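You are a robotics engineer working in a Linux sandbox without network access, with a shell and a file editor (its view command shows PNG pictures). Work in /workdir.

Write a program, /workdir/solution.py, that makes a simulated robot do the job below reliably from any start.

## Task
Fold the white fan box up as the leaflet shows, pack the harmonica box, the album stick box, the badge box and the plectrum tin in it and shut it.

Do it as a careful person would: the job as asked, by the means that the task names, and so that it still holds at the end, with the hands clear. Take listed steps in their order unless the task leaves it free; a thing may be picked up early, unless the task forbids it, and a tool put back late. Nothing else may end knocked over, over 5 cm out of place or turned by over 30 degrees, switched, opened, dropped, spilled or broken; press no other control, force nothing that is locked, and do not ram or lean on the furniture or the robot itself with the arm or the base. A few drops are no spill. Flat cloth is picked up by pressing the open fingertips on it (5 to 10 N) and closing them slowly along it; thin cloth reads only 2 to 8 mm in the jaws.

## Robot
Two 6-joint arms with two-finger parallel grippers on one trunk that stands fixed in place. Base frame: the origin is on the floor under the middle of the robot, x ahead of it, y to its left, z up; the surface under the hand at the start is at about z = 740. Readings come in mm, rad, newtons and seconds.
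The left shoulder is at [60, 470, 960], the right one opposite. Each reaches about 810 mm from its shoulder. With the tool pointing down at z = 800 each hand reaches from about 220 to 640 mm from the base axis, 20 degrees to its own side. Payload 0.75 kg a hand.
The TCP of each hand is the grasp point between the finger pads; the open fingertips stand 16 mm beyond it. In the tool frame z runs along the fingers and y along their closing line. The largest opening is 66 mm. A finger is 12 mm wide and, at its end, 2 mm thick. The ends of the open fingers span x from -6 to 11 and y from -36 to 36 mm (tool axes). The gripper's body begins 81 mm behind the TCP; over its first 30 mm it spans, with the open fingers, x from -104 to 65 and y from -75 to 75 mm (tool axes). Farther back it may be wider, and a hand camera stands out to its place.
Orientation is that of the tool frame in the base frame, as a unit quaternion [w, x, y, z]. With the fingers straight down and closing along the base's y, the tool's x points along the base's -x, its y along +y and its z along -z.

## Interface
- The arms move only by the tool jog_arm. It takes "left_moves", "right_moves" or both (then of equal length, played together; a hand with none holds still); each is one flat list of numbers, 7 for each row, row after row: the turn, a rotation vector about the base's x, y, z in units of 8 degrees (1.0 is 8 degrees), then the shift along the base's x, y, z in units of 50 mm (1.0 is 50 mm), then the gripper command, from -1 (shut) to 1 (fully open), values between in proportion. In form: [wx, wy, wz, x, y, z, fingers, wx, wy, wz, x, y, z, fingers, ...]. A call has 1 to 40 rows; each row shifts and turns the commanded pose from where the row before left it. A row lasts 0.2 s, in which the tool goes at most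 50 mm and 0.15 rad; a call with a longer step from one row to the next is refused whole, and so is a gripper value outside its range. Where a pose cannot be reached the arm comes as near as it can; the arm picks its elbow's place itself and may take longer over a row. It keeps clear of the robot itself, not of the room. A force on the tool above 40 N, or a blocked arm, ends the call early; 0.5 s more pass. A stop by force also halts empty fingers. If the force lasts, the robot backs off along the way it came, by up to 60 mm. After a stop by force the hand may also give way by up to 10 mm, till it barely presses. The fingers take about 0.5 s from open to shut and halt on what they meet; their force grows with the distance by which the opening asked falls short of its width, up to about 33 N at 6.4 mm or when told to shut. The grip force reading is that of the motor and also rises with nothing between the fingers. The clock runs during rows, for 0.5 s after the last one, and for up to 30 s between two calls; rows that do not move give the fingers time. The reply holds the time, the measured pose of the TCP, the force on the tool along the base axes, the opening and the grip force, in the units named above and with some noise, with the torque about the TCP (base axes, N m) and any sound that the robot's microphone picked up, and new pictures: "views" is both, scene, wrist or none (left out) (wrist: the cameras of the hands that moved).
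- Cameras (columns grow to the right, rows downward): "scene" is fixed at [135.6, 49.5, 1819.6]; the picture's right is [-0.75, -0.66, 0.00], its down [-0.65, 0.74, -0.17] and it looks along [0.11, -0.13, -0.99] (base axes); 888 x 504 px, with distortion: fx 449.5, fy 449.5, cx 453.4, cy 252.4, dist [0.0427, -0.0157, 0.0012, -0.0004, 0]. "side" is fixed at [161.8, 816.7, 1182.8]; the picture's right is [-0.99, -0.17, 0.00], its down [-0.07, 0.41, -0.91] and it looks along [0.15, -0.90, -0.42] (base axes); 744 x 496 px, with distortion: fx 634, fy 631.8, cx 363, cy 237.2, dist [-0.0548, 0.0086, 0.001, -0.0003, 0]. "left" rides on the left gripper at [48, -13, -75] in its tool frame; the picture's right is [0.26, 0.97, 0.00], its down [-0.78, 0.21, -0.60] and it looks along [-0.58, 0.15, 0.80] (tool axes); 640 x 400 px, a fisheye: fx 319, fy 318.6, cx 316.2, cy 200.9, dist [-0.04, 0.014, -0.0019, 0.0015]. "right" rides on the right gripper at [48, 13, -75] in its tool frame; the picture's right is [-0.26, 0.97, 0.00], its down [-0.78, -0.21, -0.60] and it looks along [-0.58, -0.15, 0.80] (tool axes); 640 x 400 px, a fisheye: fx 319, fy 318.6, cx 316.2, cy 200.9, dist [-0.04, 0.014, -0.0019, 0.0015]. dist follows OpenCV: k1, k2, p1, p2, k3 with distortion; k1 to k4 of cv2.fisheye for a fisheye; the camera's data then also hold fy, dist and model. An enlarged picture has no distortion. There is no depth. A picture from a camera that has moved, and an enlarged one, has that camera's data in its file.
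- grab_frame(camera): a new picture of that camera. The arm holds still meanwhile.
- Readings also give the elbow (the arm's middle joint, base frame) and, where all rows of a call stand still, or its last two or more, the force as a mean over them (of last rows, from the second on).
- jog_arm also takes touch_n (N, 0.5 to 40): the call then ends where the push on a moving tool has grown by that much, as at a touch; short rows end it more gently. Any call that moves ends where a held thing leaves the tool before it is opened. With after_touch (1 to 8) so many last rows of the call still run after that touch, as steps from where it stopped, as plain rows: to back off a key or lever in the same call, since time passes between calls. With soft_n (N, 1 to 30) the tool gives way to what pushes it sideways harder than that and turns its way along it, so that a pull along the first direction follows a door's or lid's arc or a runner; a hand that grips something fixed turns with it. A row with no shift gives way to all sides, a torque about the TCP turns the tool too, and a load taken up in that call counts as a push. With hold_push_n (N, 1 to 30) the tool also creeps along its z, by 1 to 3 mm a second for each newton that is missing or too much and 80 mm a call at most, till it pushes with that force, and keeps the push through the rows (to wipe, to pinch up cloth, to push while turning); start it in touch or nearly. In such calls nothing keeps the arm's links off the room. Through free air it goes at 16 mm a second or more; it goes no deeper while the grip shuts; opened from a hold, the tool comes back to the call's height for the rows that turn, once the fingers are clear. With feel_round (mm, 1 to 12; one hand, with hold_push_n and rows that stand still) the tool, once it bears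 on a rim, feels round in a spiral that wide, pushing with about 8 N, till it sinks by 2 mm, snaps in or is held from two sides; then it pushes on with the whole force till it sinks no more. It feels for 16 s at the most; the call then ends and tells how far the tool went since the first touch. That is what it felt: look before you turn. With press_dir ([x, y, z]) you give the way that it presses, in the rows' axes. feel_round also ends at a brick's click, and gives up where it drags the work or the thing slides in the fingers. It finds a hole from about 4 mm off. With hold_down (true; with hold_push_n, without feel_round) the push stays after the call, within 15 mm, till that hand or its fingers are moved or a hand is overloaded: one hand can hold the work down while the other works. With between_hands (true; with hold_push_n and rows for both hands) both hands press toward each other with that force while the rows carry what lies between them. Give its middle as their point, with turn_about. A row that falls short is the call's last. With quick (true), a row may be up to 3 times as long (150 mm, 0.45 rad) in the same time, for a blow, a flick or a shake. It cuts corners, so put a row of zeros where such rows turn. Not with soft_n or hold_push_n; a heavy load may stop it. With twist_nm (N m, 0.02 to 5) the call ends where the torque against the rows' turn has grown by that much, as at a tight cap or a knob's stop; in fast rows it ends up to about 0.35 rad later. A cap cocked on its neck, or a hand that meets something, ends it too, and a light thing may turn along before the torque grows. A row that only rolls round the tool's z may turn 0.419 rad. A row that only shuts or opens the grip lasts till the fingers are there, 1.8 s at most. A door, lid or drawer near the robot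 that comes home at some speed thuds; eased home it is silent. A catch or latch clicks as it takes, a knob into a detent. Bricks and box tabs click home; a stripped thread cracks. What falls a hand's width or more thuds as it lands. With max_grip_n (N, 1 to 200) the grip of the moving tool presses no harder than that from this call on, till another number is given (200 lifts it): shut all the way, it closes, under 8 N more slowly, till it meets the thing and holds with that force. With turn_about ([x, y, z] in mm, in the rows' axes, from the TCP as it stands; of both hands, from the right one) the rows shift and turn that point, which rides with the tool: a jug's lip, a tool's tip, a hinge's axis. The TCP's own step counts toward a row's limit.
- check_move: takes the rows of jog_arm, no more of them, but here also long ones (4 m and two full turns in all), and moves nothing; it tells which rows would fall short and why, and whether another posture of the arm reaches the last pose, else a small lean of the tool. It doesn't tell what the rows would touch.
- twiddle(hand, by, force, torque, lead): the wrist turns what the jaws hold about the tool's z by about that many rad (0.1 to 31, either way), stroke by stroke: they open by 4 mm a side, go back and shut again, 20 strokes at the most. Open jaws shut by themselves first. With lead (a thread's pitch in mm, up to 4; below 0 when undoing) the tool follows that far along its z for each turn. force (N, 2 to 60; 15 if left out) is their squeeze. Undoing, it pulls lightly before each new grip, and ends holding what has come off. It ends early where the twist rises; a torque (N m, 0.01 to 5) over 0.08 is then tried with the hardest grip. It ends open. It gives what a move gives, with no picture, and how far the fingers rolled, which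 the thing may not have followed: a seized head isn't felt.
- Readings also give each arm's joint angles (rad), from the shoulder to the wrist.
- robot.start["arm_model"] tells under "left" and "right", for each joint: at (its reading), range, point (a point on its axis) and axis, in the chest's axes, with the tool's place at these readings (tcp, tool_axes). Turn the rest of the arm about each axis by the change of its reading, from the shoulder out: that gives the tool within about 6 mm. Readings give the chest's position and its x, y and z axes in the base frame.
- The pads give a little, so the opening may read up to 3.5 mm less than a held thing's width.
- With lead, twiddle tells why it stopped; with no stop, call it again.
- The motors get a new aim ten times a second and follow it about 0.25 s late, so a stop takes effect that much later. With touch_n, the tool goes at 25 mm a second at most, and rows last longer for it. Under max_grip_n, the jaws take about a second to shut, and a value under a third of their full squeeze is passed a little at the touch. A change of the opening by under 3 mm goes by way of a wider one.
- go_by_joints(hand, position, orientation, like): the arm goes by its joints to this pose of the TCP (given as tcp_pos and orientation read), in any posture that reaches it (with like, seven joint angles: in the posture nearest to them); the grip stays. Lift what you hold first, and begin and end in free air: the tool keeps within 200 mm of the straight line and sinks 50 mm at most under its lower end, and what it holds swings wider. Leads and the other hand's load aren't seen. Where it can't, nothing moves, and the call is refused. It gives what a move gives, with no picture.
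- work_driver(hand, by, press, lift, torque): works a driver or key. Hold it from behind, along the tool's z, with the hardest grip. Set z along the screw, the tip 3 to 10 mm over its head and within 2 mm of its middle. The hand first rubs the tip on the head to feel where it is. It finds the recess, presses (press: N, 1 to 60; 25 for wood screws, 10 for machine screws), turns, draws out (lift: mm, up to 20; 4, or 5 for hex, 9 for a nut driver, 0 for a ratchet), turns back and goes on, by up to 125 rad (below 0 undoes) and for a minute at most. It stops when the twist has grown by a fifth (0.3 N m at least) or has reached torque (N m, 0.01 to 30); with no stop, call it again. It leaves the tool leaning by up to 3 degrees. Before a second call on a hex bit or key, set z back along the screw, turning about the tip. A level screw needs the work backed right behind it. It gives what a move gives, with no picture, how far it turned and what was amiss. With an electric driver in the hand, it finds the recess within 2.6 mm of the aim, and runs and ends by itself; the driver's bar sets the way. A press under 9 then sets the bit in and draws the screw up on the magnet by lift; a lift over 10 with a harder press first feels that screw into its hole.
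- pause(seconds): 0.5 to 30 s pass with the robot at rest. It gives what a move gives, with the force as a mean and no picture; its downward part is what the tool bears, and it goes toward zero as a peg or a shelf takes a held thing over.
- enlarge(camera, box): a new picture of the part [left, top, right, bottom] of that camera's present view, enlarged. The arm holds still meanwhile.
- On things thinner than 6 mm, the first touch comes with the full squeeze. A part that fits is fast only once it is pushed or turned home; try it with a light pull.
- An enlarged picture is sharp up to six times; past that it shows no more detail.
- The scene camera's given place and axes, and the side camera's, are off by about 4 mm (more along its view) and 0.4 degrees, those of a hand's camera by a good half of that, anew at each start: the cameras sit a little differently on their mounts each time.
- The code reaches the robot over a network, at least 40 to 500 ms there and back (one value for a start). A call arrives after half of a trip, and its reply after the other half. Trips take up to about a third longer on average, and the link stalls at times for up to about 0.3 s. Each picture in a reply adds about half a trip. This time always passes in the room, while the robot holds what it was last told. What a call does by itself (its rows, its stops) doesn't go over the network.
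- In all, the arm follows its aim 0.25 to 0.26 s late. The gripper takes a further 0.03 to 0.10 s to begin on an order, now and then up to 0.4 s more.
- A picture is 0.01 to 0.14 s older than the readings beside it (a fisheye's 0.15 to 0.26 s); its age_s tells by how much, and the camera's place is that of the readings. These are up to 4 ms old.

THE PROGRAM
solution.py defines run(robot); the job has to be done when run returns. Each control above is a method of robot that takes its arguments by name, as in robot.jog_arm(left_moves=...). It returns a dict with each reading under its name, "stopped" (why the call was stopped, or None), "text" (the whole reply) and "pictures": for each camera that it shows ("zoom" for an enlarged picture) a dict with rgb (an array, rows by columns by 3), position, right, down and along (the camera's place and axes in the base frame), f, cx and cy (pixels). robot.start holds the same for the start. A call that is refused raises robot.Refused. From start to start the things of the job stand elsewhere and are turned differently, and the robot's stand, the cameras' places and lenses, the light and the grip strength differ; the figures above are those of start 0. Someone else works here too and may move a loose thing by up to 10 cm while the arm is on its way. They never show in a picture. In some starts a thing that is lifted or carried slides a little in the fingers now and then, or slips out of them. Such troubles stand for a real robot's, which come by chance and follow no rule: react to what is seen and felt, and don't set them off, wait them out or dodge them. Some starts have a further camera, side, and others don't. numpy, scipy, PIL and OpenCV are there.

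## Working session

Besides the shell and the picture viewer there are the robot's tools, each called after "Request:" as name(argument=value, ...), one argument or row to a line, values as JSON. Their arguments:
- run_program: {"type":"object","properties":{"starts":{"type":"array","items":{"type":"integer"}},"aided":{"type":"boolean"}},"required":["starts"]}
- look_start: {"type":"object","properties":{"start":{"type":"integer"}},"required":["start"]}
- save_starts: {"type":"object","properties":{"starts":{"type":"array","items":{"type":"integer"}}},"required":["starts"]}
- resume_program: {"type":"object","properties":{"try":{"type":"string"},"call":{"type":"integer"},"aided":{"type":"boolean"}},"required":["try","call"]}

Start 0 reads:
time_s: 0.0
left_tcp_pos: [351.1, 26.4, 951.3]
left_orientation: [-0.008, 0.002, 1.0, 0.01]
left_wrist_force: [0.7, 0.3, -0.5]
left_ft_torque: [-0.02, 0.02, 0.0]
left_gripper_width: 65.9
left_grasp_force: 0.0
left_joint angles: [0.99, 0.684, 0.0, 0.899, 0.002, 1.585, 0.984]
left_elbow: [191.5, 273.7, 1155.0]
right_tcp_pos: [404.7, -351.1, 1083.9]
right_orientation: [-0.008, -0.001, 1.0, -0.003]
right_wrist_force: [0.0, -0.1, -0.3]
right_ft_torque: [-0.01, 0.04, -0.01]
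right_gripper_width: 65.9
right_grasp_force: 0.1
right_joint angles: [0.332, 0.033, 0.0, 1.452, 0.002, 1.674, 0.33]
right_elbow: [126.6, -445.2, 1257.8]
chest position: [0.2, 0.1, 960.0]
chest axes: [[1.0, 0.0, 0.0], [0.0, 1.0, 0.0], [0.0, 0.0, 1.0]]
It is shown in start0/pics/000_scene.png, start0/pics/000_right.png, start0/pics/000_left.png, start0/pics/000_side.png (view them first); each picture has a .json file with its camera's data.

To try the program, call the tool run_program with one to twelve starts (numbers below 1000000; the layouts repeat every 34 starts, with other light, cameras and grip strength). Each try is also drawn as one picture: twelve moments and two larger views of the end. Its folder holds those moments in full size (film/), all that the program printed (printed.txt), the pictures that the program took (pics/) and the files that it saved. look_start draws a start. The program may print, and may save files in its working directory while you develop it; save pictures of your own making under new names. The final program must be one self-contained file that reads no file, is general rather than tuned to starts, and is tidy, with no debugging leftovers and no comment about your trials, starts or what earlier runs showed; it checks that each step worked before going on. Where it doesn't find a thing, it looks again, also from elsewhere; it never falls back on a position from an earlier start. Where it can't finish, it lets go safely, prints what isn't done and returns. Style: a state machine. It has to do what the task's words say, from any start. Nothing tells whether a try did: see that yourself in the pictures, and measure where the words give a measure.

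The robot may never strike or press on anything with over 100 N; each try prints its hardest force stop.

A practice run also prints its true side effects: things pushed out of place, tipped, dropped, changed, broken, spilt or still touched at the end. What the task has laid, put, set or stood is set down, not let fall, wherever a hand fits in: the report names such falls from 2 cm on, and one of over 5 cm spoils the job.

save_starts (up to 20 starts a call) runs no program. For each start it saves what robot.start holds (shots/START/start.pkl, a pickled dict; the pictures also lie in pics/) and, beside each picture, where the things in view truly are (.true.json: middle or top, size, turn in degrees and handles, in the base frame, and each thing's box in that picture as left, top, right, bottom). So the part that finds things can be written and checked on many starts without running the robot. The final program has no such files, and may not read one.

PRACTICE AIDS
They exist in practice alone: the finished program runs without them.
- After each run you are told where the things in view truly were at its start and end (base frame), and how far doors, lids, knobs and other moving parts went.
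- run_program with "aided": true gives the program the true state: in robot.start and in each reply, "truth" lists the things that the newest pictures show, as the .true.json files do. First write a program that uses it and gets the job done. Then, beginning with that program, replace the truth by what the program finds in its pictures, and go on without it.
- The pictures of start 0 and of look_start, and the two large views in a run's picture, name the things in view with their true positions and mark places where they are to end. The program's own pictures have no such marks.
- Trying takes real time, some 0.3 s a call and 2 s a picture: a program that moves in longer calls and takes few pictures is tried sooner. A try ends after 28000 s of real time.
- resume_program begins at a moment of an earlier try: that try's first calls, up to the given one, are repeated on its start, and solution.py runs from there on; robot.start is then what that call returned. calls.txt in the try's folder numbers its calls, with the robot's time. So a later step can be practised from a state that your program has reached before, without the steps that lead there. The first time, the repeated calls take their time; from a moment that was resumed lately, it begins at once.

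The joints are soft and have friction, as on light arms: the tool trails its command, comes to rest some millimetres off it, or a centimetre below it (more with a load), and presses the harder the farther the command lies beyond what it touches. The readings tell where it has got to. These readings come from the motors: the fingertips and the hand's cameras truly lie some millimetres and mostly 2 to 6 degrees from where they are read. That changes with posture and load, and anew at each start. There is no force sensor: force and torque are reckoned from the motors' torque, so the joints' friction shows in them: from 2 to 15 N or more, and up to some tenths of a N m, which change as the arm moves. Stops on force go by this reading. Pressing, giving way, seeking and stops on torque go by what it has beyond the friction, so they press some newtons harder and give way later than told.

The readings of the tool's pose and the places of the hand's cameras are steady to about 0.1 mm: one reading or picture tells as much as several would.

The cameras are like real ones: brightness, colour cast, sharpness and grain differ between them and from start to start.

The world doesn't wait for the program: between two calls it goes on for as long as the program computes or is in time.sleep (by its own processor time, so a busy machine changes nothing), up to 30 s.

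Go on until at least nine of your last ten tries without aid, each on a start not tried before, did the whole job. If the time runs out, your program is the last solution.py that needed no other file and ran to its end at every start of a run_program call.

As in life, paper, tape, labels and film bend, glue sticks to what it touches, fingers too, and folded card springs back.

```bash
cd /workdir; ls -laR . | head -50; nproc; free -g; python3 -c "import cv2, numpy, scipy; print(cv2.__version__, numpy.__version__, scipy.__version__)"; pip list 2>/dev/null
```

```text
.:
total 16
drwxr-xr-x  4 agent agent 4096 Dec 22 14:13 .
drwxr-xr-x 22 root  root  4096 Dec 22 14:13 ..
drwxr-xr-x  2 agent agent 4096 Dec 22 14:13 pics
drwxr-xr-x  3 agent agent 4096 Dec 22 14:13 start0

./pics:
total 8
drwxr-xr-x 2 agent agent 4096 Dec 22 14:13 .
drwxr-xr-x 4 agent agent 4096 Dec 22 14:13 ..

./start0:
total 12
drwxr-xr-x 3 agent agent 4096 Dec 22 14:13 .
drwxr-xr-x 4 agent agent 4096 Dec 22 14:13 ..
drwxr-xr-x 2 agent agent 4096 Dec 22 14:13 pics

./start0/pics:
total 1780
drwxr-xr-x 2 agent agent   4096 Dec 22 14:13 .
drwxr-xr-x 3 agent agent   4096 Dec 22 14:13 ..
-rw-r--r-- 1 agent agent    269 Jan  1  1970 000_left.json
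-rw-r--r-- 1 agent agent 352211 Jan  1  1970 000_left.png
-rw-r--r-- 1 agent agent    271 Jan  1  1970 000_right.json
-rw-r--r-- 1 agent agent 337635 Jan  1  1970 000_right.png
-rw-r--r-- 1 agent agent    275 Jan  1  1970 000_scene.json
-rw-r--r-- 1 agent agent 612626 Jan  1  1970 000_scene.png
-rw-r--r-- 1 agent agent    273 Jan  1  1970 000_side.json
-rw-r--r-- 1 agent agent 491185 Jan  1  1970 000_side.png
2
               total        used        free      shared  buff/cache   available
Mem:               3           0           3           0           0           3
Swap:              0           0           0
4.12.0 2.3.5 1.16.1
```

View /workdir/start0/pics/000_scene.png

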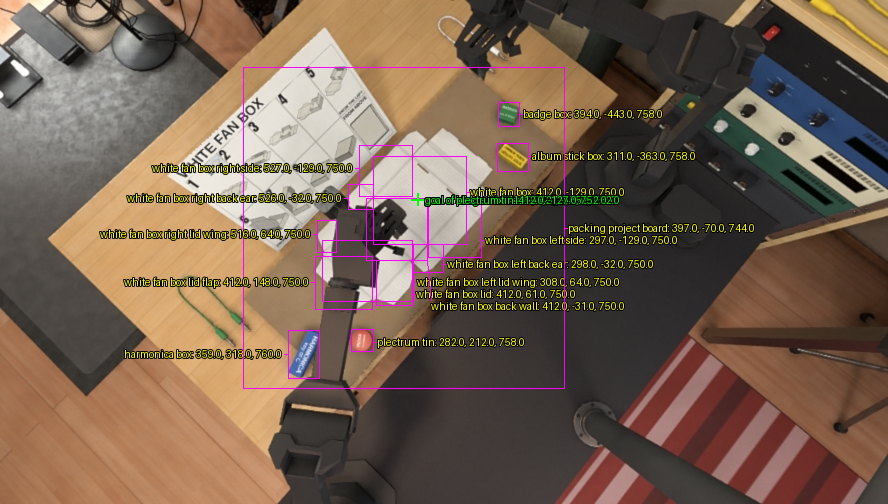

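View /workdir/start0/pics/000_side.png

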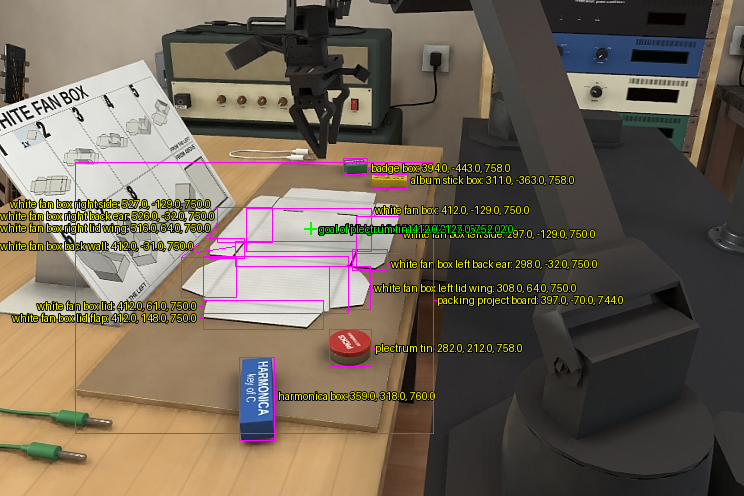

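View /workdir/start0/pics/000_left.png

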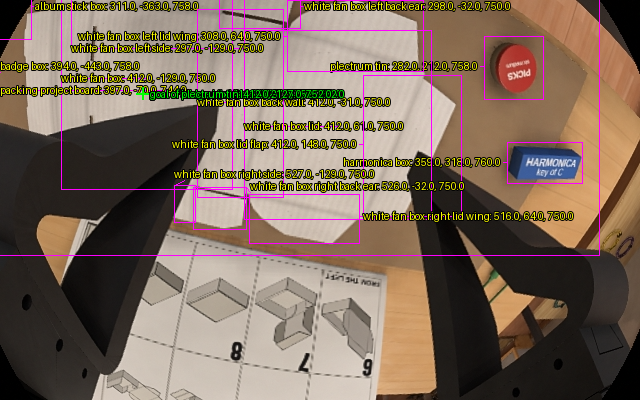

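View /workdir/start0/pics/000_right.png

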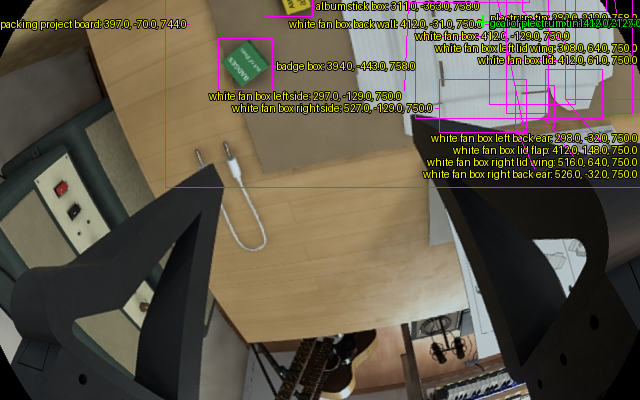

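Request:
save_starts(
  starts=[0,1,2,3,4,5,6,7,8,9,10,11,12,13,14,15,16,17,18,19],
)

```text
shots/0: start.pkl, pics/000_scene.true.json, pics/000_right.true.json, pics/000_left.true.json, pics/000_side.true.json
shots/1: start.pkl, pics/000_scene.true.json, pics/000_right.true.json, pics/000_left.true.json, pics/000_side.true.json
shots/2: start.pkl, pics/000_scene.true.json, pics/000_right.true.json, pics/000_left.true.json, pics/000_side.true.json
shots/3: start.pkl, pics/000_scene.true.json, pics/000_right.true.json, pics/000_left.true.json, pics/000_side.true.json
shots/4: start.pkl, pics/000_scene.true.json, pics/000_right.true.json, pics/000_left.true.json, pics/000_side.true.json
shots/5: start.pkl, pics/000_scene.true.json, pics/000_right.true.json, pics/000_left.true.json, pics/000_side.true.json
shots/6: start.pkl, pics/000_scene.true.json, pics/000_right.true.json, pics/000_left.true.json, pics/000_side.true.json
shots/7: start.pkl, pics/000_scene.true.json, pics/000_right.true.json, pics/000_left.true.json, pics/000_side.true.json
shots/8: start.pkl, pics/000_scene.true.json, pics/000_right.true.json, pics/000_left.true.json, pics/000_side.true.json
shots/9: start.pkl, pics/000_scene.true.json, pics/000_right.true.json, pics/000_left.true.json, pics/000_side.true.json
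shots/10: start.pkl, pics/000_scene.true.json, pics/000_right.true.json, pics/000_left.true.json, pics/000_side.true.json
shots/11: start.pkl, pics/000_scene.true.json, pics/000_right.true.json, pics/000_left.true.json, pics/000_side.true.json
shots/12: start.pkl, pics/000_scene.true.json, pics/000_right.true.json, pics/000_left.true.json, pics/000_side.true.json
shots/13: start.pkl, pics/000_scene.true.json, pics/000_right.true.json, pics/000_left.true.json, pics/000_side.true.json
shots/14: start.pkl, pics/000_scene.true.json, pics/000_right.true.json, pics/000_left.true.json, pics/000_side.true.json
shots/15: start.pkl, pics/000_scene.true.json, pics/000_right.true.json, pics/000_left.true.json, pics/000_side.true.json
shots/16: start.pkl, pics/000_scene.true.json, pics/000_right.true.json, pics/000_left.true.json, pics/000_side.true.json
shots/17: start.pkl, pics/000_scene.true.json, pics/000_right.true.json, pics/000_left.true.json, pics/000_side.true.json
shots/18: start.pkl, pics/000_scene.true.json, pics/000_right.true.json, pics/000_left.true.json, pics/000_side.true.json
shots/19: start.pkl, pics/000_scene.true.json, pics/000_right.true.json, pics/000_left.true.json, pics/000_side.true.json
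```

```bash
cd /workdir; cat start0/pics/*.json; ls -R shots | head -40
```

```text
{"position": [305.4, 12.0, 1027.2], "right": [-0.2503, 0.9679, 0.0223], "down": [0.7864, 0.1898, 0.5878], "along": [0.5647, 0.1646, -0.8087], "f": 319.0, "cx": 316.2, "cy": 200.9, "fy": 318.6, "dist": [-0.04, 0.014, -0.0019, 0.0015], "model": "fisheye", "age_s": 0.222}{"position": [359.5, -338.2, 1159.9], "right": [0.255, 0.9669, -0.0101], "down": [0.7861, -0.2012, 0.5844], "along": [0.563, -0.1569, -0.8114], "f": 319.0, "cx": 316.2, "cy": 200.9, "fy": 318.6, "dist": [-0.04, 0.014, -0.0019, 0.0015], "model": "fisheye", "age_s": 0.234}{"position": [135.6, 49.5, 1819.6], "right": [-0.7502, -0.6612, 0.0], "down": [-0.6518, 0.7395, -0.1682], "along": [0.1112, -0.1262, -0.9857], "f": 449.5, "cx": 453.4, "cy": 252.4, "fy": 449.5, "dist": [0.0427, -0.0157, 0.0012, -0.0004, 0], "model": "radial", "age_s": 0.039}{"position": [161.8, 816.7, 1182.8], "right": [-0.986, -0.1667, 0.0], "down": [-0.0698, 0.413, -0.9081], "along": [0.1514, -0.8954, -0.4188], "f": 634.0, "cx": 363.0, "cy": 237.2, "fy": 631.8, "dist": [-0.0548, 0.0086, 0.001, -0.0003, 0], "model": "radial", "age_s": 0.051}shots:
0
1
10
11
12
13
14
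15
16
17
18
19
2
3
4
5
6
7
8
9

shots/0:
pics
start.pkl

shots/0/pics:
000_left.json
000_left.png
000_left.true.json
000_right.json
000_right.png
000_right.true.json
000_scene.json
000_scene.png
000_scene.true.json
000_side.json
000_side.png
000_side.true.json
```

Request:
save_starts(
  starts=[20,21,22,23,24,25,26,27,28,29,30,31,32,33],
)

```text
shots/20: start.pkl, pics/000_scene.true.json, pics/000_right.true.json, pics/000_left.true.json, pics/000_side.true.json
shots/21: start.pkl, pics/000_scene.true.json, pics/000_right.true.json, pics/000_left.true.json, pics/000_side.true.json
shots/22: start.pkl, pics/000_scene.true.json, pics/000_right.true.json, pics/000_left.true.json, pics/000_side.true.json
shots/23: start.pkl, pics/000_scene.true.json, pics/000_right.true.json, pics/000_left.true.json, pics/000_side.true.json
shots/24: start.pkl, pics/000_scene.true.json, pics/000_right.true.json, pics/000_left.true.json, pics/000_side.true.json
shots/25: start.pkl, pics/000_scene.true.json, pics/000_right.true.json, pics/000_left.true.json, pics/000_side.true.json
shots/26: start.pkl, pics/000_scene.true.json, pics/000_right.true.json, pics/000_left.true.json, pics/000_side.true.json
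shots/27: start.pkl, pics/000_scene.true.json, pics/000_right.true.json, pics/000_left.true.json, pics/000_side.true.json
shots/28: start.pkl, pics/000_scene.true.json, pics/000_right.true.json, pics/000_left.true.json, pics/000_side.true.json
shots/29: start.pkl, pics/000_scene.true.json, pics/000_right.true.json, pics/000_left.true.json, pics/000_side.true.json
shots/30: start.pkl, pics/000_scene.true.json, pics/000_right.true.json, pics/000_left.true.json, pics/000_side.true.json
shots/31: start.pkl, pics/000_scene.true.json, pics/000_right.true.json, pics/000_left.true.json, pics/000_side.true.json
shots/32: start.pkl, pics/000_scene.true.json, pics/000_right.true.json, pics/000_left.true.json, pics/000_side.true.json
shots/33: start.pkl, pics/000_scene.true.json, pics/000_right.true.json, pics/000_left.true.json, pics/000_side.true.json
```

```bash
cd /workdir; cat shots/0/pics/000_scene.true.json; python3 -c "
import pickle
d=pickle.load(open('shots/0/start.pkl','rb'))
for k,v in d.items():
    if k=='pictures':
        for c,p in v.items(): print(c,{a:(b.shape if a=='rgb' else b) for a,b in p.items()})
    else: print(k,':',v)
"
```

```text
{"time_s": 0.0, "things": [{"name": "white fan box", "centre": [412.0, -129.0, 750.0], "size": [178.0, 143.0, 3.0], "yaw": 0.0, "tilt": 0, "foot_top_z": [749.0, 752.0], "box": [373, 156, 466, 244]}, {"name": "harmonica box", "centre": [359.0, 318.0, 760.0], "size": [104.0, 32.0, 22.0], "yaw": 108.0, "tilt": 0, "foot_top_z": [749.0, 771.0], "box": [288, 330, 319, 378]}, {"name": "white fan box inside", "top": [412.0, -127.0, 752.0], "size": [151.0, 106.0], "yaw": 0.0}, {"name": "album stick box", "centre": [311.0, -363.0, 758.0], "size": [70.0, 30.0, 18.0], "yaw": -176.0, "tilt": 0, "foot_top_z": [749.0, 767.0], "box": [497, 143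, 528, 171]}, {"name": "badge box", "centre": [394.0, -443.0, 758.0], "size": [44.0, 44.0, 18.0], "yaw": -158.0, "tilt": 0, "foot_top_z": [749.0, 767.0], "box": [498, 102, 519, 126]}, {"name": "plectrum tin", "centre": [282.0, 212.0, 758.0], "size": [49.0, 49.0, 18.0], "yaw": -55.0, "tilt": 0, "foot_top_z": [749.0, 767.0], "box": [351, 329, 373, 351]}, {"name": "white fan box left lid wing", "centre": [308.0, 64.0, 750.0], "handles": [[292.0, 76.0, 750.0]], "moves": "turns", "axis": [0.0, 1.0, 0.0], "pivot": [327.0, 61.0, 750.0], "now": 0.0, "shut_open": [90.0, 0.0], "box": [376, 260, 413, 305]}, {"name": "white fan box lid", "centre": [412.0, 61.0, 750.0], "moves": "turns", "axis": [1.0, 0.0, 0.0], "pivot": [412.0, -6.0, 750.0], "now": 0.0, "shut_open": [90.0, 0.0], "box": [322, 240, 412, 301]}, {"name": "white fan box left back ear", "centre": [298.0, -32.0, 750.0], "handles": [[308.0, -10.0, 750.0]], "moves": "turns", "axis": [1.0, 0.0, 0.0], "pivot": [297.0, -60.0, 750.0], "now": 0.0, "shut_open": [90.0, 0.0], "box": [413, 244, 443, 272]}, {"name": "white fan box back wall", "centre": [412.0, -31.0, 750.0], "moves": "turns", "axis": [1.0, 0.0, 0.0], "pivot": [412.0, -57.0, 750.0], "now": -0.0, "shut_open": [90.0, 0.0], "box": [366, 198, 427, 260]}, {"name": "packing project board", "centre": [397.0, -70.0, 744.0], "size": [800.0, 330.0, 9.0], "yaw": -90.0, "tilt": 0, "foot_top_z": [740.0, 749.0], "box": [243, 67, 564, 388]}, {"name": "white fan box lid flap", "centre": [412.0, 148.0, 750.0], "handles": [[412.0, 162.0, 750.0]], "moves": "turns", "axis": [1.0, 0.0, 0.0], "pivot": [412.0, 127.0, 750.0], "now": 0.0, "shut_open": [90.0, 0.0], "box": [315, 256, 372, 309]}, {"name": "white fan box left side", "centre": [297.0, -129.0, 750.0], "moves": "turns", "axis": [0.0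, 1.0, 0.0], "pivot": [323.0, -129.0, 750.0], "now": 0.0, "shut_open": [90.0, 0.0], "box": [428, 203, 481, 257]}, {"name": "white fan box right lid wing", "centre": [516.0, 64.0, 750.0], "handles": [[531.0, 76.0, 750.0]], "moves": "turns", "axis": [0.0, -1.0, 0.0], "pivot": [496.0, 61.0, 750.0], "now": 0.0, "shut_open": [90.0, 0.0], "box": [317, 220, 336, 252]}, {"name": "white fan box right back ear", "centre": [526.0, -32.0, 750.0], "handles": [[522.0, -10.0, 750.0]], "moves": "turns", "axis": [1.0, 0.0, 0.0], "pivot": [527.0, -60.0, 750.0], "now": 0.0, "shut_open": [90.0, 0.0], "box": [348, 184, 373, 209]}, {"name": "white fan box right side", "centre": [527.0, -129.0, 750.0], "moves": "turns", "axis": [0.0, -1.0, 0.0], "pivot": [501.0, -129.0, 750.0], "now": 0.0, "shut_open": [90.0, 0.0], "box": [359, 145, 412, 196]}]}stopped : None
text : time_s: 0.0
left_tcp_pos: [351.1, 26.4, 951.3]
left_orientation: [-0.008, 0.002, 1.0, 0.01]
left_wrist_force: [0.7, 0.3, -0.5]
left_ft_torque: [-0.02, 0.02, 0.0]
left_gripper_width: 65.9
left_grasp_force: 0.0
left_joint angles: [0.99, 0.684, 0.0, 0.899, 0.002, 1.585, 0.984]
left_elbow: [191.5, 273.7, 1155.0]
right_tcp_pos: [404.7, -351.1, 1083.9]
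right_orientation: [-0.008, -0.001, 1.0, -0.003]
right_wrist_force: [0.0, -0.1, -0.3]
right_ft_torque: [-0.01, 0.04, -0.01]
right_gripper_width: 65.9
right_grasp_force: 0.1
right_joint angles: [0.332, 0.033, 0.0, 1.452, 0.002, 1.674, 0.33]
right_elbow: [126.6, -445.2, 1257.8]
chest position: [0.2, 0.1, 960.0]
chest axes: [[1.0, 0.0, 0.0], [0.0, 1.0, 0.0], [0.0, 0.0, 1.0]]
time_s : 0.0
left_tcp_pos : [351.1, 26.4, 951.3]
left_orientation : [-0.008, 0.002, 1.0, 0.01]
left_wrist_force : [0.7, 0.3, -0.5]
left_ft_torque : [-0.02, 0.02, 0.0]
left_gripper_width : 65.9
left_grasp_force : 0.0
left_joint angles : [0.99, 0.684, 0.0, 0.899, 0.002, 1.585, 0.984]
left_elbow : [191.5, 273.7, 1155.0]
right_tcp_pos : [404.7, -351.1, 1083.9]
right_orientation : [-0.008, -0.001, 1.0, -0.003]
right_wrist_force : [0.0, -0.1, -0.3]
right_ft_torque : [-0.01, 0.04, -0.01]
right_gripper_width : 65.9
right_grasp_force : 0.1
right_joint angles : [0.332, 0.033, 0.0, 1.452, 0.002, 1.674, 0.33]
right_elbow : [126.6, -445.2, 1257.8]
chest position : [0.2, 0.1, 960.0]
chest axes : [[1.0, 0.0, 0.0], [0.0, 1.0, 0.0], [0.0, 0.0, 1.0]]
scene {'position': array([ 135.6,   49.5, 1819.6]), 'right': array([-0.7502, -0.6612,  0.    ]), 'down': array([-0.6518,  0.7395, -0.1682]), 'along': array([ 0.1112, -0.1262, -0.9857]), 'f': 449.5, 'cx': 453.4, 'cy': 252.4, 'fy': 449.5, 'dist': array([ 0.0427, -0.0157,  0.0012, -0.0004,  0.    ]), 'model': 'radial', 'age_s': 0.039, 'rgb': (504, 888, 3)}
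right {'position': array([ 359.5, -338.2, 1159.9]), 'right': array([ 0.255 ,  0.9669, -0.0101]), 'down': array([ 0.7861, -0.2012,  0.5844]), 'along': array([ 0.563 , -0.1569, -0.8114]), 'f': 319.0, 'cx': 316.2, 'cy': 200.9, 'fy': 318.6, 'dist': array([-0.04  ,  0.014 , -0.0019,  0.0015]), 'model': 'fisheye', 'age_s': 0.234, 'rgb': (400, 640, 3)}
left {'position': array([ 305.4,   12. , 1027.2]), 'right': array([-0.2503,  0.9679,  0.0223]), 'down': array([0.7864, 0.1898, 0.5878]), 'along': array([ 0.5647,  0.1646, -0.8087]), 'f': 319.0, 'cx': 316.2, 'cy': 200.9, 'fy': 318.6, 'dist': array([-0.04  ,  0.014 , -0.0019,  0.0015]), 'model': 'fisheye', 'age_s': 0.222, 'rgb': (400, 640, 3)}
side {'position': array([ 161.8,  816.7, 1182.8]), 'right': array([-0.986 , -0.1667,  0.    ]), 'down': array([-0.0698,  0.413 , -0.9081]), 'along': array([ 0.1514, -0.8954, -0.4188]), 'f': 634.0, 'cx': 363.0, 'cy': 237.2, 'fy': 631.8, 'dist': array([-0.0548,  0.0086,  0.001 , -0.0003,  0.    ]), 'model': 'radial', 'age_s': 0.051, 'rgb': (496, 744, 3)}
arm_model : {'left': {'at': [0.98943, 0.68452, 0.0, 0.8985, 0.00209, 1.58406, 0.98402], 'range': [[-3.05433, 3.05433], [-1.81514, 1.22173], [0.0, 0.0], [0.03491, 3.10669], [-3.05433, 3.05433], [-1.8326, 2.19911], [-3.05433, 3.05433]], 'point': [[60.0, 470.0, -48.0], [60.0, 470.0, 0.0], [60.0, 470.0, 0.0], [189.5, 272.9, 194.8], [299.3, 105.8, 192.3], [354.3, 22.2, 191.1], [352.6, 24.3, 86.4]], 'axis': [[0.0, 0.0, -1.0], [0.8357, 0.5492, 0.0], [0.0, 0.0, 0.0], [0.8357, 0.5492, 0.0], [-0.5492, 0.8356, 0.0123], [0.8357, 0.5492, -0.0021], [0.0157, -0.0202, 0.9997]], 'slides': [False, False, False, False, False, False, False], 'tcp': [351.2, 26.3, -8.6], 'tool_axes': [[-0.9999, 0.0044, 0.015], [0.0047, 0.9998, 0.0201], [-0.0149, 0.0202, -0.9997]]},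 'right': {'at': [0.33161, 0.03229, 0.0, 1.45299, 0.00122, 1.67377, 0.32917], 'range': [[-3.05433, 3.05433], [-1.81514, 1.22173], [0.0, 0.0], [0.03491, 3.10669], [-3.05433, 3.05433], [-1.8326, 2.19911], [-3.05433, 3.05433]], 'point': [[60.0, -470.0, -48.1], [60.0, -470.0, 0.0], [60.0, -470.0, 0.0], [125.4, -447.5, 297.9], [313.8, -382.6, 315.0], [408.0, -350.1, 323.6], [406.3, -350.6, 218.8]], 'axis': [[0.0, 0.0, 1.0], [-0.3256, 0.9455, 0.0], [0.0, 0.0, 0.0], [-0.3256, 0.9455, 0.0], [0.942, 0.3245, 0.0854], [-0.3258, 0.9455, 0.0013], [-0.0169, -0.0045, -0.9998]], 'slides': [False, False, False, False, False, False, False], 'tcp': [404.7, -351.0, 123.8], 'tool_axes': [[-0.9999, -0.0018, 0.0161], [-0.0019, 1.0, -0.0044], [-0.0161, -0.0045, -0.9999]]}}
```

View /workdir/shots/0/pics/000_scene.png

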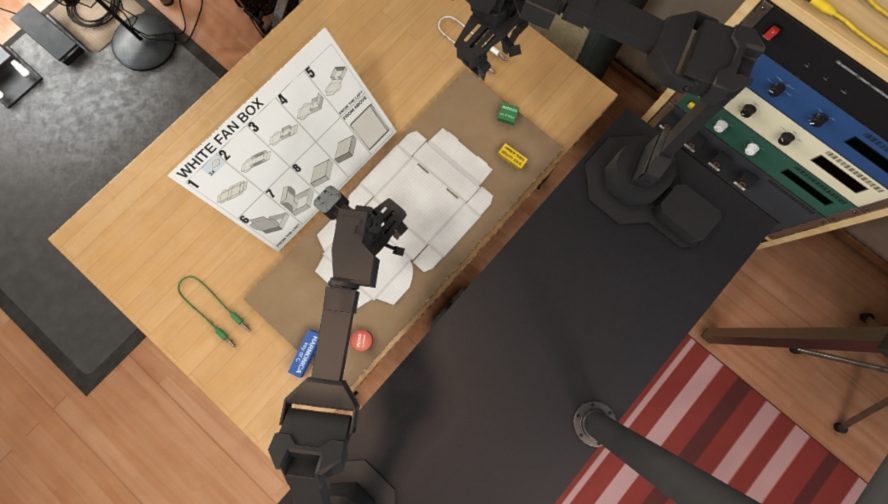

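View /workdir/shots/0/pics/000_side.png

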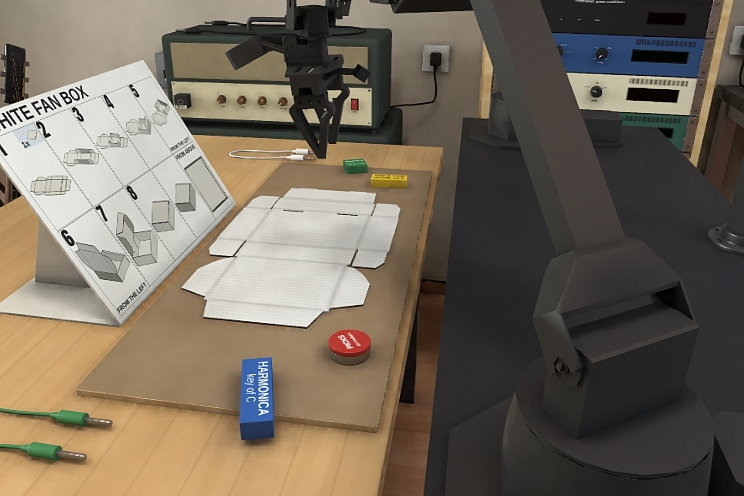

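```bash
cd /workdir; cat > /tmp/lay.py <<'E'
import json,glob,pickle,numpy as np
for s in range(34):
    T={}
    for f in glob.glob(f'shots/{s}/pics/*.true.json'):
        for t in json.load(open(f))['things']: T[t['name']]=t
    d=pickle.load(open(f'shots/{s}/start.pkl','rb'))
    b=T['white fan box'];p=T['packing project board']
    print(s,'box',b['centre'],b['size'],b['yaw'],'board',p['centre'],p['size'],p['yaw'],list(d['pictures']), 'in',T['white fan box inside']['size'])
    print('    ',[(n[:4],T[n]['centre'],T[n]['size'],T[n]['yaw']) for n in ['harmonica box','album stick box','badge box','plectrum tin'] if n in T])
    print('    ',d['left_tcp_pos'],d['right_tcp_pos'],d['chest position'],d['arm_model']['left']['point'][1],d['arm_model']['right']['point'][1], [n for n in T if not n.startswith('white') and n not in ['harmonica box','album stick box','badge box','plectrum tin','packing project board']])
E
python3 /tmp/lay.py
python3 - <<'E'
import cv2,numpy as np
for k in range(3):
    ims=[]
    for s in range(12*k,12*k+12):
        im=cv2.imread(f'/workdir/shots/{s}/pics/000_scene.png') if s<34 else None
        im=np.zeros((340,600,3),np.uint8) if im is None else cv2.resize(im,(600,340),interpolation=cv2.INTER_AREA)
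        cv2.putText(im,str(s),(5,25),0,1,(0,255,255),2)
        ims.append(im)
    cv2.imwrite(f'/tmp/sheet{k}.png',np.vstack([np.hstack(ims[i*3:i*3+3]) for i in range(4)]))
E
```

```text
0 box [412.0, -129.0, 750.0] [178.0, 143.0, 3.0] 0.0 board [397.0, -70.0, 744.0] [800.0, 330.0, 9.0] -90.0 ['scene', 'right', 'left', 'side'] in [151.0, 106.0]
     [('harm', [359.0, 318.0, 760.0], [104.0, 32.0, 22.0], 108.0), ('albu', [311.0, -363.0, 758.0], [70.0, 30.0, 18.0], -176.0), ('badg', [394.0, -443.0, 758.0], [44.0, 44.0, 18.0], -158.0), ('plec', [282.0, 212.0, 758.0], [49.0, 49.0, 18.0], -55.0)]
     [351.1, 26.4, 951.3] [404.7, -351.1, 1083.9] [0.2, 0.1, 960.0] [60.0, 470.0, 0.0] [60.0, -470.0, 0.0] []Traceback (most recent call last):
  File "/tmp/lay.py", line 7, in <module>
    b=T['white fan box'];p=T['packing project board']
                           ~^^^^^^^^^^^^^^^^^^^^^^^^^
KeyError: 'packing project board'
```

View /tmp/sheet0.png

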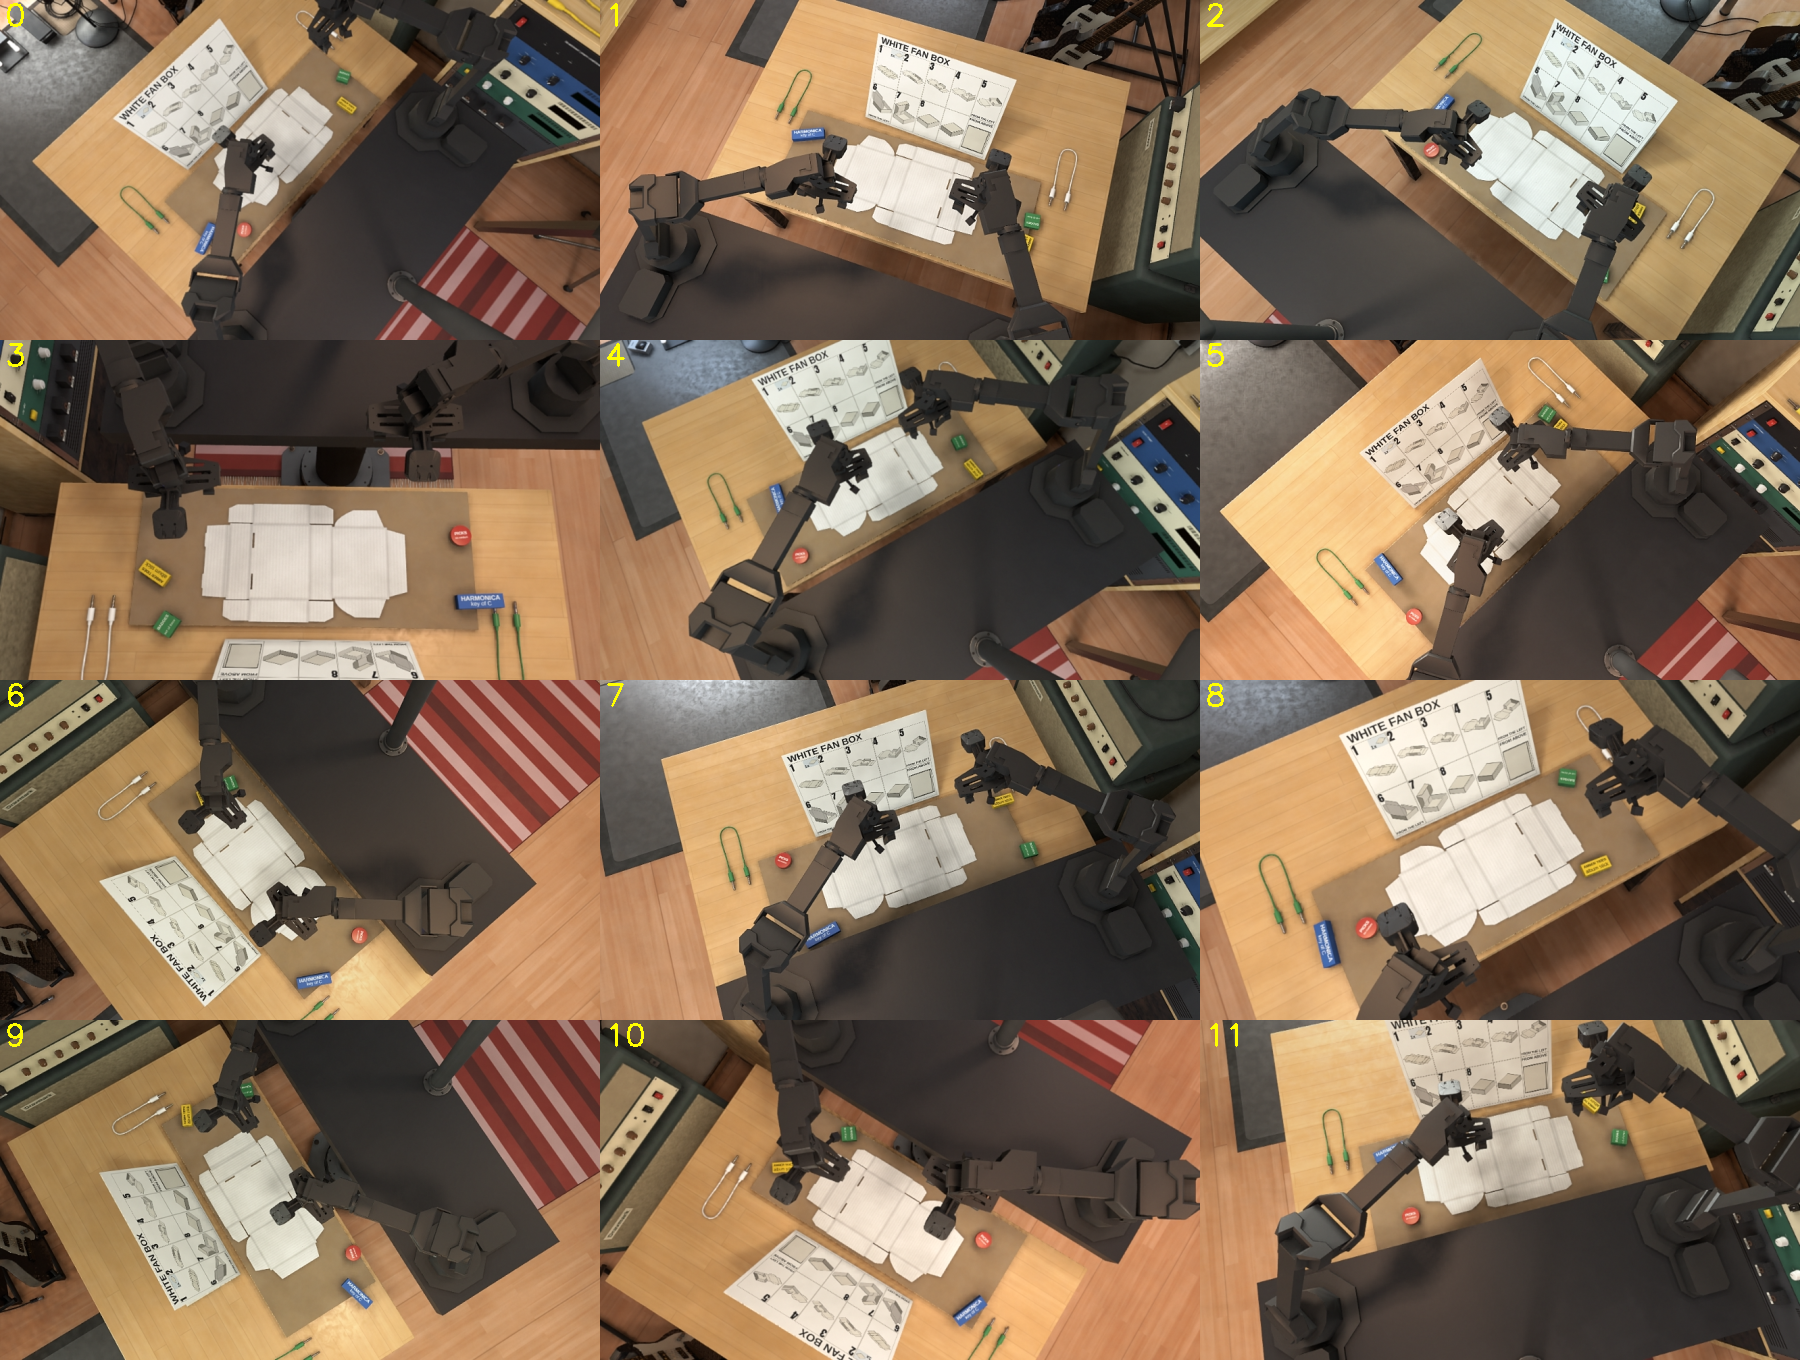

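```bash
cd /workdir; cat > /tmp/lay.py <<'E'
import json,glob,pickle,numpy as np
for s in range(34):
    T={}
    for f in glob.glob(f'shots/{s}/pics/*.true.json'):
        for t in json.load(open(f))['things']: T[t['name']]=t
    d=pickle.load(open(f'shots/{s}/start.pkl','rb'))
    b=T['white fan box'];p=T.get('packing project board',{})
    I=lambda v:[int(x) for x in v]
    print(s,'box',I(b['centre']),I(b['size']),b['yaw'],'board',p.get('centre'),p.get('yaw'),'side' in d['pictures'],'shoulder',d['arm_model']['left']['point'][1],d['chest position'][2], 'cam',I(d['pictures']['scene']['position']),int(d['pictures']['scene']['f']),d['pictures']['scene']['rgb'].shape[:2])
    print('    ',[(n[:4],I(T[n]['centre'][:2]),int(T[n]['yaw'])) for n in ['harmonica box','album stick box','badge box','plectrum tin'] if n in T], [n for n in T if not n.startswith('white') and n not in ['harmonica box','album stick box','badge box','plectrum tin','packing project board']])
E
python3 /tmp/lay.py
```

```text
0 box [412, -129, 750] [178, 143, 3] 0.0 board [397.0, -70.0, 744.0] -90.0 True shoulder [60.0, 470.0, 0.0] 960.0 cam [135, 49, 1819] 449 (504, 888)
     [('harm', [359, 318], 108), ('albu', [311, -363], -176), ('badg', [394, -443], -158), ('plec', [282, 212], -55)] []
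1 box [462, -129, 750] [178, 143, 3] 0.0 board None None True shoulder [60.0, 470.0, 0.0] 960.0 cam [38, -213, 2127] 674 (504, 888)
     [('harm', [525, 288], -65), ('albu', [393, -467], 175), ('badg', [477, -469], 97), ('plec', [439, 218], -100)] []
2 box [512, -179, 750] [178, 143, 3] 0.0 board [497.0, -120.0, 744.0] -90.0 True shoulder [60.0, 470.0, 0.0] 959.9 cam [79, -365, 2105] 674 (504, 888)
     [('harm', [495, 246], 3), ('albu', [593, -449], -171), ('badg', [382, -465], 117), ('plec', [365, 171], -11)] []
3 box [462, -179, 750] [178, 143, 3] 0.0 board [447.0, -120.0, 744.0] -90.0 True shoulder [60.0, 470.0, 0.0] 959.9 cam [612, -112, 1823] 674 (504, 888)
     [('harm', [549, 282], 93), ('albu', [495, -468], -122), ('badg', [610, -429], 149), ('plec', [396, 250], 97)] []
4 box [412, -29, 750] [178, 143, 3] 0.0 board None None True shoulder [60.0, 470.0, 0.0] 960.0 cam [31, 122, 1757] 459 (504, 888)
     [('harm', [501, 332], -8), ('albu', [270, -291], -174), ('badg', [381, -304], 172), ('plec', [294, 349], -111)] []
5 box [362, -79, 750] [178, 143, 3] 0.0 board [347.0, -20.0, 744.0] -90.0 True shoulder [60.0, 470.0, 0.0] 960.0 cam [207, 56, 2201] 674 (504, 888)
     [('harm', [460, 323], 176), ('albu', [418, -374], -84), ('badg', [479, -387], -78), ('plec', [297, 362], -168)] ['box leaflet']
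6 box [362, -29, 750] [178, 143, 3] 0.0 board None None True shoulder [60.0, 470.0, 0.0] 959.9 cam [350, 237, 2130] 636 (504, 888)
     [('harm', [452, 404], 150), ('albu', [362, -257], 74), ('badg', [264, -249], 70), ('plec', [258, 391], 39)] []
7 box [359, -27, 750] [178, 143, 3] 0.0 board [344.0, 32.0, 744.0] -90.0 True shoulder [60.0, 470.0, 0.0] 959.8 cam [-30, 142, 2108] 674 (504, 888)
     [('harm', [221, 310], -81), ('albu', [428, -358], -93), ('badg', [247, -367], 174), ('plec', [479, 354], -131)] []
8 box [512, -179, 750] [178, 143, 3] 0.0 board [497.0, -120.0, 744.0] -90.0 True shoulder [60.0, 470.0, 0.0] 960.2 cam [186, 2, 1830] 674 (504, 888)
     [('harm', [522, 289], 171), ('albu', [380, -358], -97), ('badg', [624, -425], 52), ('plec', [510, 194], -61)] []
9 box [462, -29, 750] [178, 143, 3] 0.0 board [447.0, 30.0, 744.0] -90.0 True shoulder [60.0, 470.0, 0.0] 960.0 cam [420, 231, 2219] 674 (504, 888)
     [('harm', [354, 429], 105), ('albu', [524, -348], -116), ('badg', [315, -321], 160), ('plec', [297, 317], -102)] []
10 box [412, -79, 750] [178, 143, 3] 0.0 board [397.0, -20.0, 744.0] -90.0 True shoulder [60.0, 470.0, 0.0] 960.0 cam [379, 28, 1819] 510 (504, 888)
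     [('harm', [516, 343], 159), ('albu', [450, -363], 125), ('badg', [258, -253], 36), ('plec', [316, 269], 77)] []
11 box [362, -129, 750] [178, 143, 3] 0.0 board [347.0, -70.0, 744.0] -90.0 True shoulder [60.0, 470.0, 0.0] 959.8 cam [39, -12, 1775] 530 (504, 888)
     [('harm', [463, 232], -79), ('albu', [466, -382], 31), ('badg', [334, -435], -24), ('plec', [259, 216], -91)] []
12 box [462, -129, 750] [178, 143, 3] 0.0 board None None True shoulder [60.0, 470.0, 0.0] 960.0 cam [6, 8, 2128] 674 (504, 888)
     [('harm', [383, 337], -62), ('albu', [449, -456], 73), ('badg', [317, -341], -20), ('plec', [530, 251], -160)] []
13 box [462, -29, 750] [178, 143, 3] 0.0 board [447.0, 30.0, 744.0] -90.0 True shoulder [60.0, 470.0, 0.0] 960.0 cam [586, -78, 1793] 657 (504, 888)
     [('harm', [492, 347], 39), ('albu', [362, -380], -3), ('badg', [488, -351], 129), ('plec', [309, 256], -173)] []
14 box [452, -115, 750] [178, 143, 3] -1.0 board None None True shoulder [60.0, 470.0, 0.0] 960.0 cam [115, -40, 1810] 636 (504, 888)
     [('harm', [366, 323], 140), ('albu', [444, -456], -142), ('badg', [353, -380], -143), ('plec', [462, 313], 94)] []
15 box [404, -12, 750] [178, 143, 3] 0.0 board [389.0, 47.0, 744.0] -90.0 True shoulder [60.0, 470.0, 0.0] 960.1 cam [-23, 212, 2101] 674 (504, 888)
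     [('harm', [501, 370], 167), ('albu', [244, -244], -103), ('badg', [383, -252], 143), ('plec', [315, 319], 5)] []
16 box [352, -26, 750] [178, 143, 3] 0.0 board [337.0, 33.0, 744.0] -90.0 True shoulder [60.0, 470.0, 0.0] 960.0 cam [29, 85, 1770] 547 (504, 888)
     [('harm', [426, 330], -152), ('albu', [465, -314], -162), ('badg', [217, -307], 101), ('plec', [314, 319], 42)] []
17 box [412, -29, 750] [178, 143, 3] 0.0 board None None True shoulder [60.0, 470.0, 0.0] 960.1 cam [144, 95, 1793] 454 (504, 888)
     [('harm', [530, 324], 35), ('albu', [305, -240], -167), ('badg', [343, -362], -151), ('plec', [290, 321], 70)] []
18 box [412, -79, 750] [178, 143, 3] 0.0 board [397.0, -20.0, 744.0] -90.0 True shoulder [60.0, 470.0, 0.0] 959.9 cam [87, -12, 1774] 674 (504, 888)
     [('harm', [325, 335], 66), ('albu', [416, -298], -28), ('badg', [386, -401], -60), ('plec', [477, 368], -82)] []
19 box [412, -179, 750] [178, 143, 3] 0.0 board [397.0, -120.0, 744.0] -90.0 True shoulder [60.0, 470.0, 0.0] 960.0 cam [-151, -15, 2086] 674 (504, 888)
     [('harm', [439, 289], -168), ('albu', [427, -463], -46), ('badg', [292, -457], -58), ('plec', [311, 231], 96)] []
20 box [409, -128, 750] [178, 143, 3] 0.0 board [394.0, -70.0, 744.0] -90.0 True shoulder [60.0, 470.0, 0.0] 960.0 cam [-55, 35, 2143] 674 (504, 888)
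     [('harm', [420, 317], 115), ('albu', [260, -356], 163), ('badg', [375, -472], 48), ('plec', [505, 286], 57)] []
21 box [357, -28, 750] [178, 143, 3] 1.0 board None None True shoulder [60.0, 470.0, 0.0] 959.9 cam [-106, 158, 2121] 674 (504, 888)
     [('harm', [319, 362], 78), ('albu', [313, -282], 146), ('badg', [396, -375], 165), ('plec', [401, 426], 108)] []
22 box [402, -114, 750] [178, 143, 3] 0.0 board None None True shoulder [60.0, 470.0, 0.0] 960.0 cam [-38, 206, 2103] 674 (504, 888)
     [('harm', [552, 266], 145), ('albu', [401, -459], 98), ('badg', [332, -411], 34), ('plec', [392, 359], 112)] []
23 box [462, -179, 750] [178, 143, 3] 0.0 board [447.0, -120.0, 744.0] -90.0 True shoulder [60.0, 470.0, 0.0] 959.9 cam [140, -238, 1825] 489 (504, 888)
     [('harm', [470, 288], -5), ('albu', [329, -416], -64), ('badg', [547, -461], 28), ('plec', [308, 112], 107)] []
24 box [412, -129, 750] [178, 143, 3] 0.0 board [397.0, -70.0, 744.0] -90.0 True shoulder [60.0, 470.0, 0.0] 959.8 cam [284, 25, 1843] 497 (504, 888)
     [('harm', [454, 288], 114), ('albu', [354, -366], 72), ('badg', [468, -482], 101), ('plec', [364, 259], 163)] []
25 box [462, -29, 750] [178, 143, 3] 0.0 board [447.0, 30.0, 744.0] -90.0 True shoulder [60.0, 470.0, 0.0] 959.9 cam [16, 74, 2143] 674 (504, 888)
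     [('harm', [415, 435], 15), ('albu', [569, -282], 175), ('badg', [438, -307], -65), ('plec', [337, 299], -14)] []
26 box [462, -79, 750] [178, 143, 3] 0.0 board [447.0, -20.0, 744.0] -90.0 True shoulder [60.0, 470.0, 0.0] 959.9 cam [160, 65, 1811] 674 (504, 888)
     [('harm', [565, 291], 94), ('albu', [546, -330], -28), ('badg', [571, -401], 6), ('plec', [446, 361], -163)] []
27 box [412, -29, 750] [178, 143, 3] 0.0 board [397.0, 30.0, 744.0] -90.0 True shoulder [60.0, 470.0, 0.0] 960.0 cam [37, 136, 1781] 674 (504, 888)
     [('harm', [519, 307], 169), ('albu', [256, -239], 57), ('badg', [338, -363], -144), ('plec', [379, 416], 9)] []
28 box [408, -24, 750] [178, 143, 3] 0.0 board [393.0, 34.0, 744.0] -90.0 True shoulder [60.0, 470.0, 0.0] 959.9 cam [-50, -38, 2129] 674 (504, 888)
     [('harm', [401, 333], 58), ('albu', [417, -374], 179), ('badg', [482, -309], 76), ('plec', [246, 251], -91)] []
29 box [369, -29, 750] [178, 143, 3] 0.0 board None None True shoulder [60.0, 470.0, 0.0] 959.9 cam [14, 243, 1741] 674 (504, 888)
     [('harm', [414, 364], -91), ('albu', [248, -231], -94), ('badg', [270, -334], -105), ('plec', [503, 360], -153)] []
30 box [412, -29, 750] [178, 143, 3] 0.0 board None None True shoulder [60.0, 470.0, 0.0] 960.0 cam [647, -1, 1790] 674 (504, 888)
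     [('harm', [320, 434], -13), ('albu', [431, -280], -8), ('badg', [433, -347], -155), ('plec', [493, 309], 148)] []
31 box [462, -29, 750] [178, 143, 3] 0.0 board [447.0, 30.0, 744.0] -90.0 True shoulder [60.0, 470.0, 0.0] 960.1 cam [181, 106, 1800] 522 (504, 888)
     [('harm', [573, 408], -155), ('albu', [607, -239], -10), ('badg', [360, -325], 134), ('plec', [370, 337], -78)] []
32 box [462, -129, 750] [178, 143, 3] 0.0 board [447.0, -70.0, 744.0] -90.0 True shoulder [60.0, 470.0, 0.0] 960.1 cam [-91, 53, 2087] 674 (504, 888)
     [('harm', [436, 229], 27), ('albu', [405, -434], -64), ('badg', [594, -383], 167), ('plec', [400, 322], 79)] []
33 box [412, -129, 750] [178, 143, 3] 0.0 board None None True shoulder [60.0, 470.0, 0.0] 959.9 cam [-19, 98, 2149] 674 (504, 888)
     [('harm', [437, 259], 109), ('albu', [541, -389], 84), ('badg', [269, -382], -34), ('plec', [272, 222], -108)] []
```

```bash
cd /workdir; cat > solution.py <<'E'
import numpy as np, cv2
from PIL import Image
def proj(c,P):
    R=np.array([c['right'],c['down'],c['along']]);p=(np.array(P,float)-c['position'])@R.T
    return np.c_[p[:,0]/p[:,2]*c['f']+c['cx'],p[:,1]/p[:,2]*c['f']+c['cy']]
def run(robot):
    r=robot.jog_arm(left_moves=[0,0,0,0,0.8,0.2,1]*8,right_moves=[0,0,0,0,-0.3,0,1]*8,views='both')
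    print(r['text'])
    for b in [(160,20,410,260),(165,120,290,215),(230,70,355,165),(215,165,340,260),(280,100,405,195),(280,30,405,125),(300,115,510,315),(385,115,505,215),(305,215,425,315),(370,180,490,280),(330,130,450,230)]:
        r=robot.enlarge(camera='scene',box=list(b))
        print(r['text'][:200], r['pictures']['zoom']['rgb'].shape)
    for b in [(0,50,240,330),(10,110,130,210),(80,80,200,180),(50,190,170,290),(120,150,240,250),(170,170,410,340)]:
        r=robot.enlarge(camera='side',box=list(b))
E
```

```text
(no output)
```

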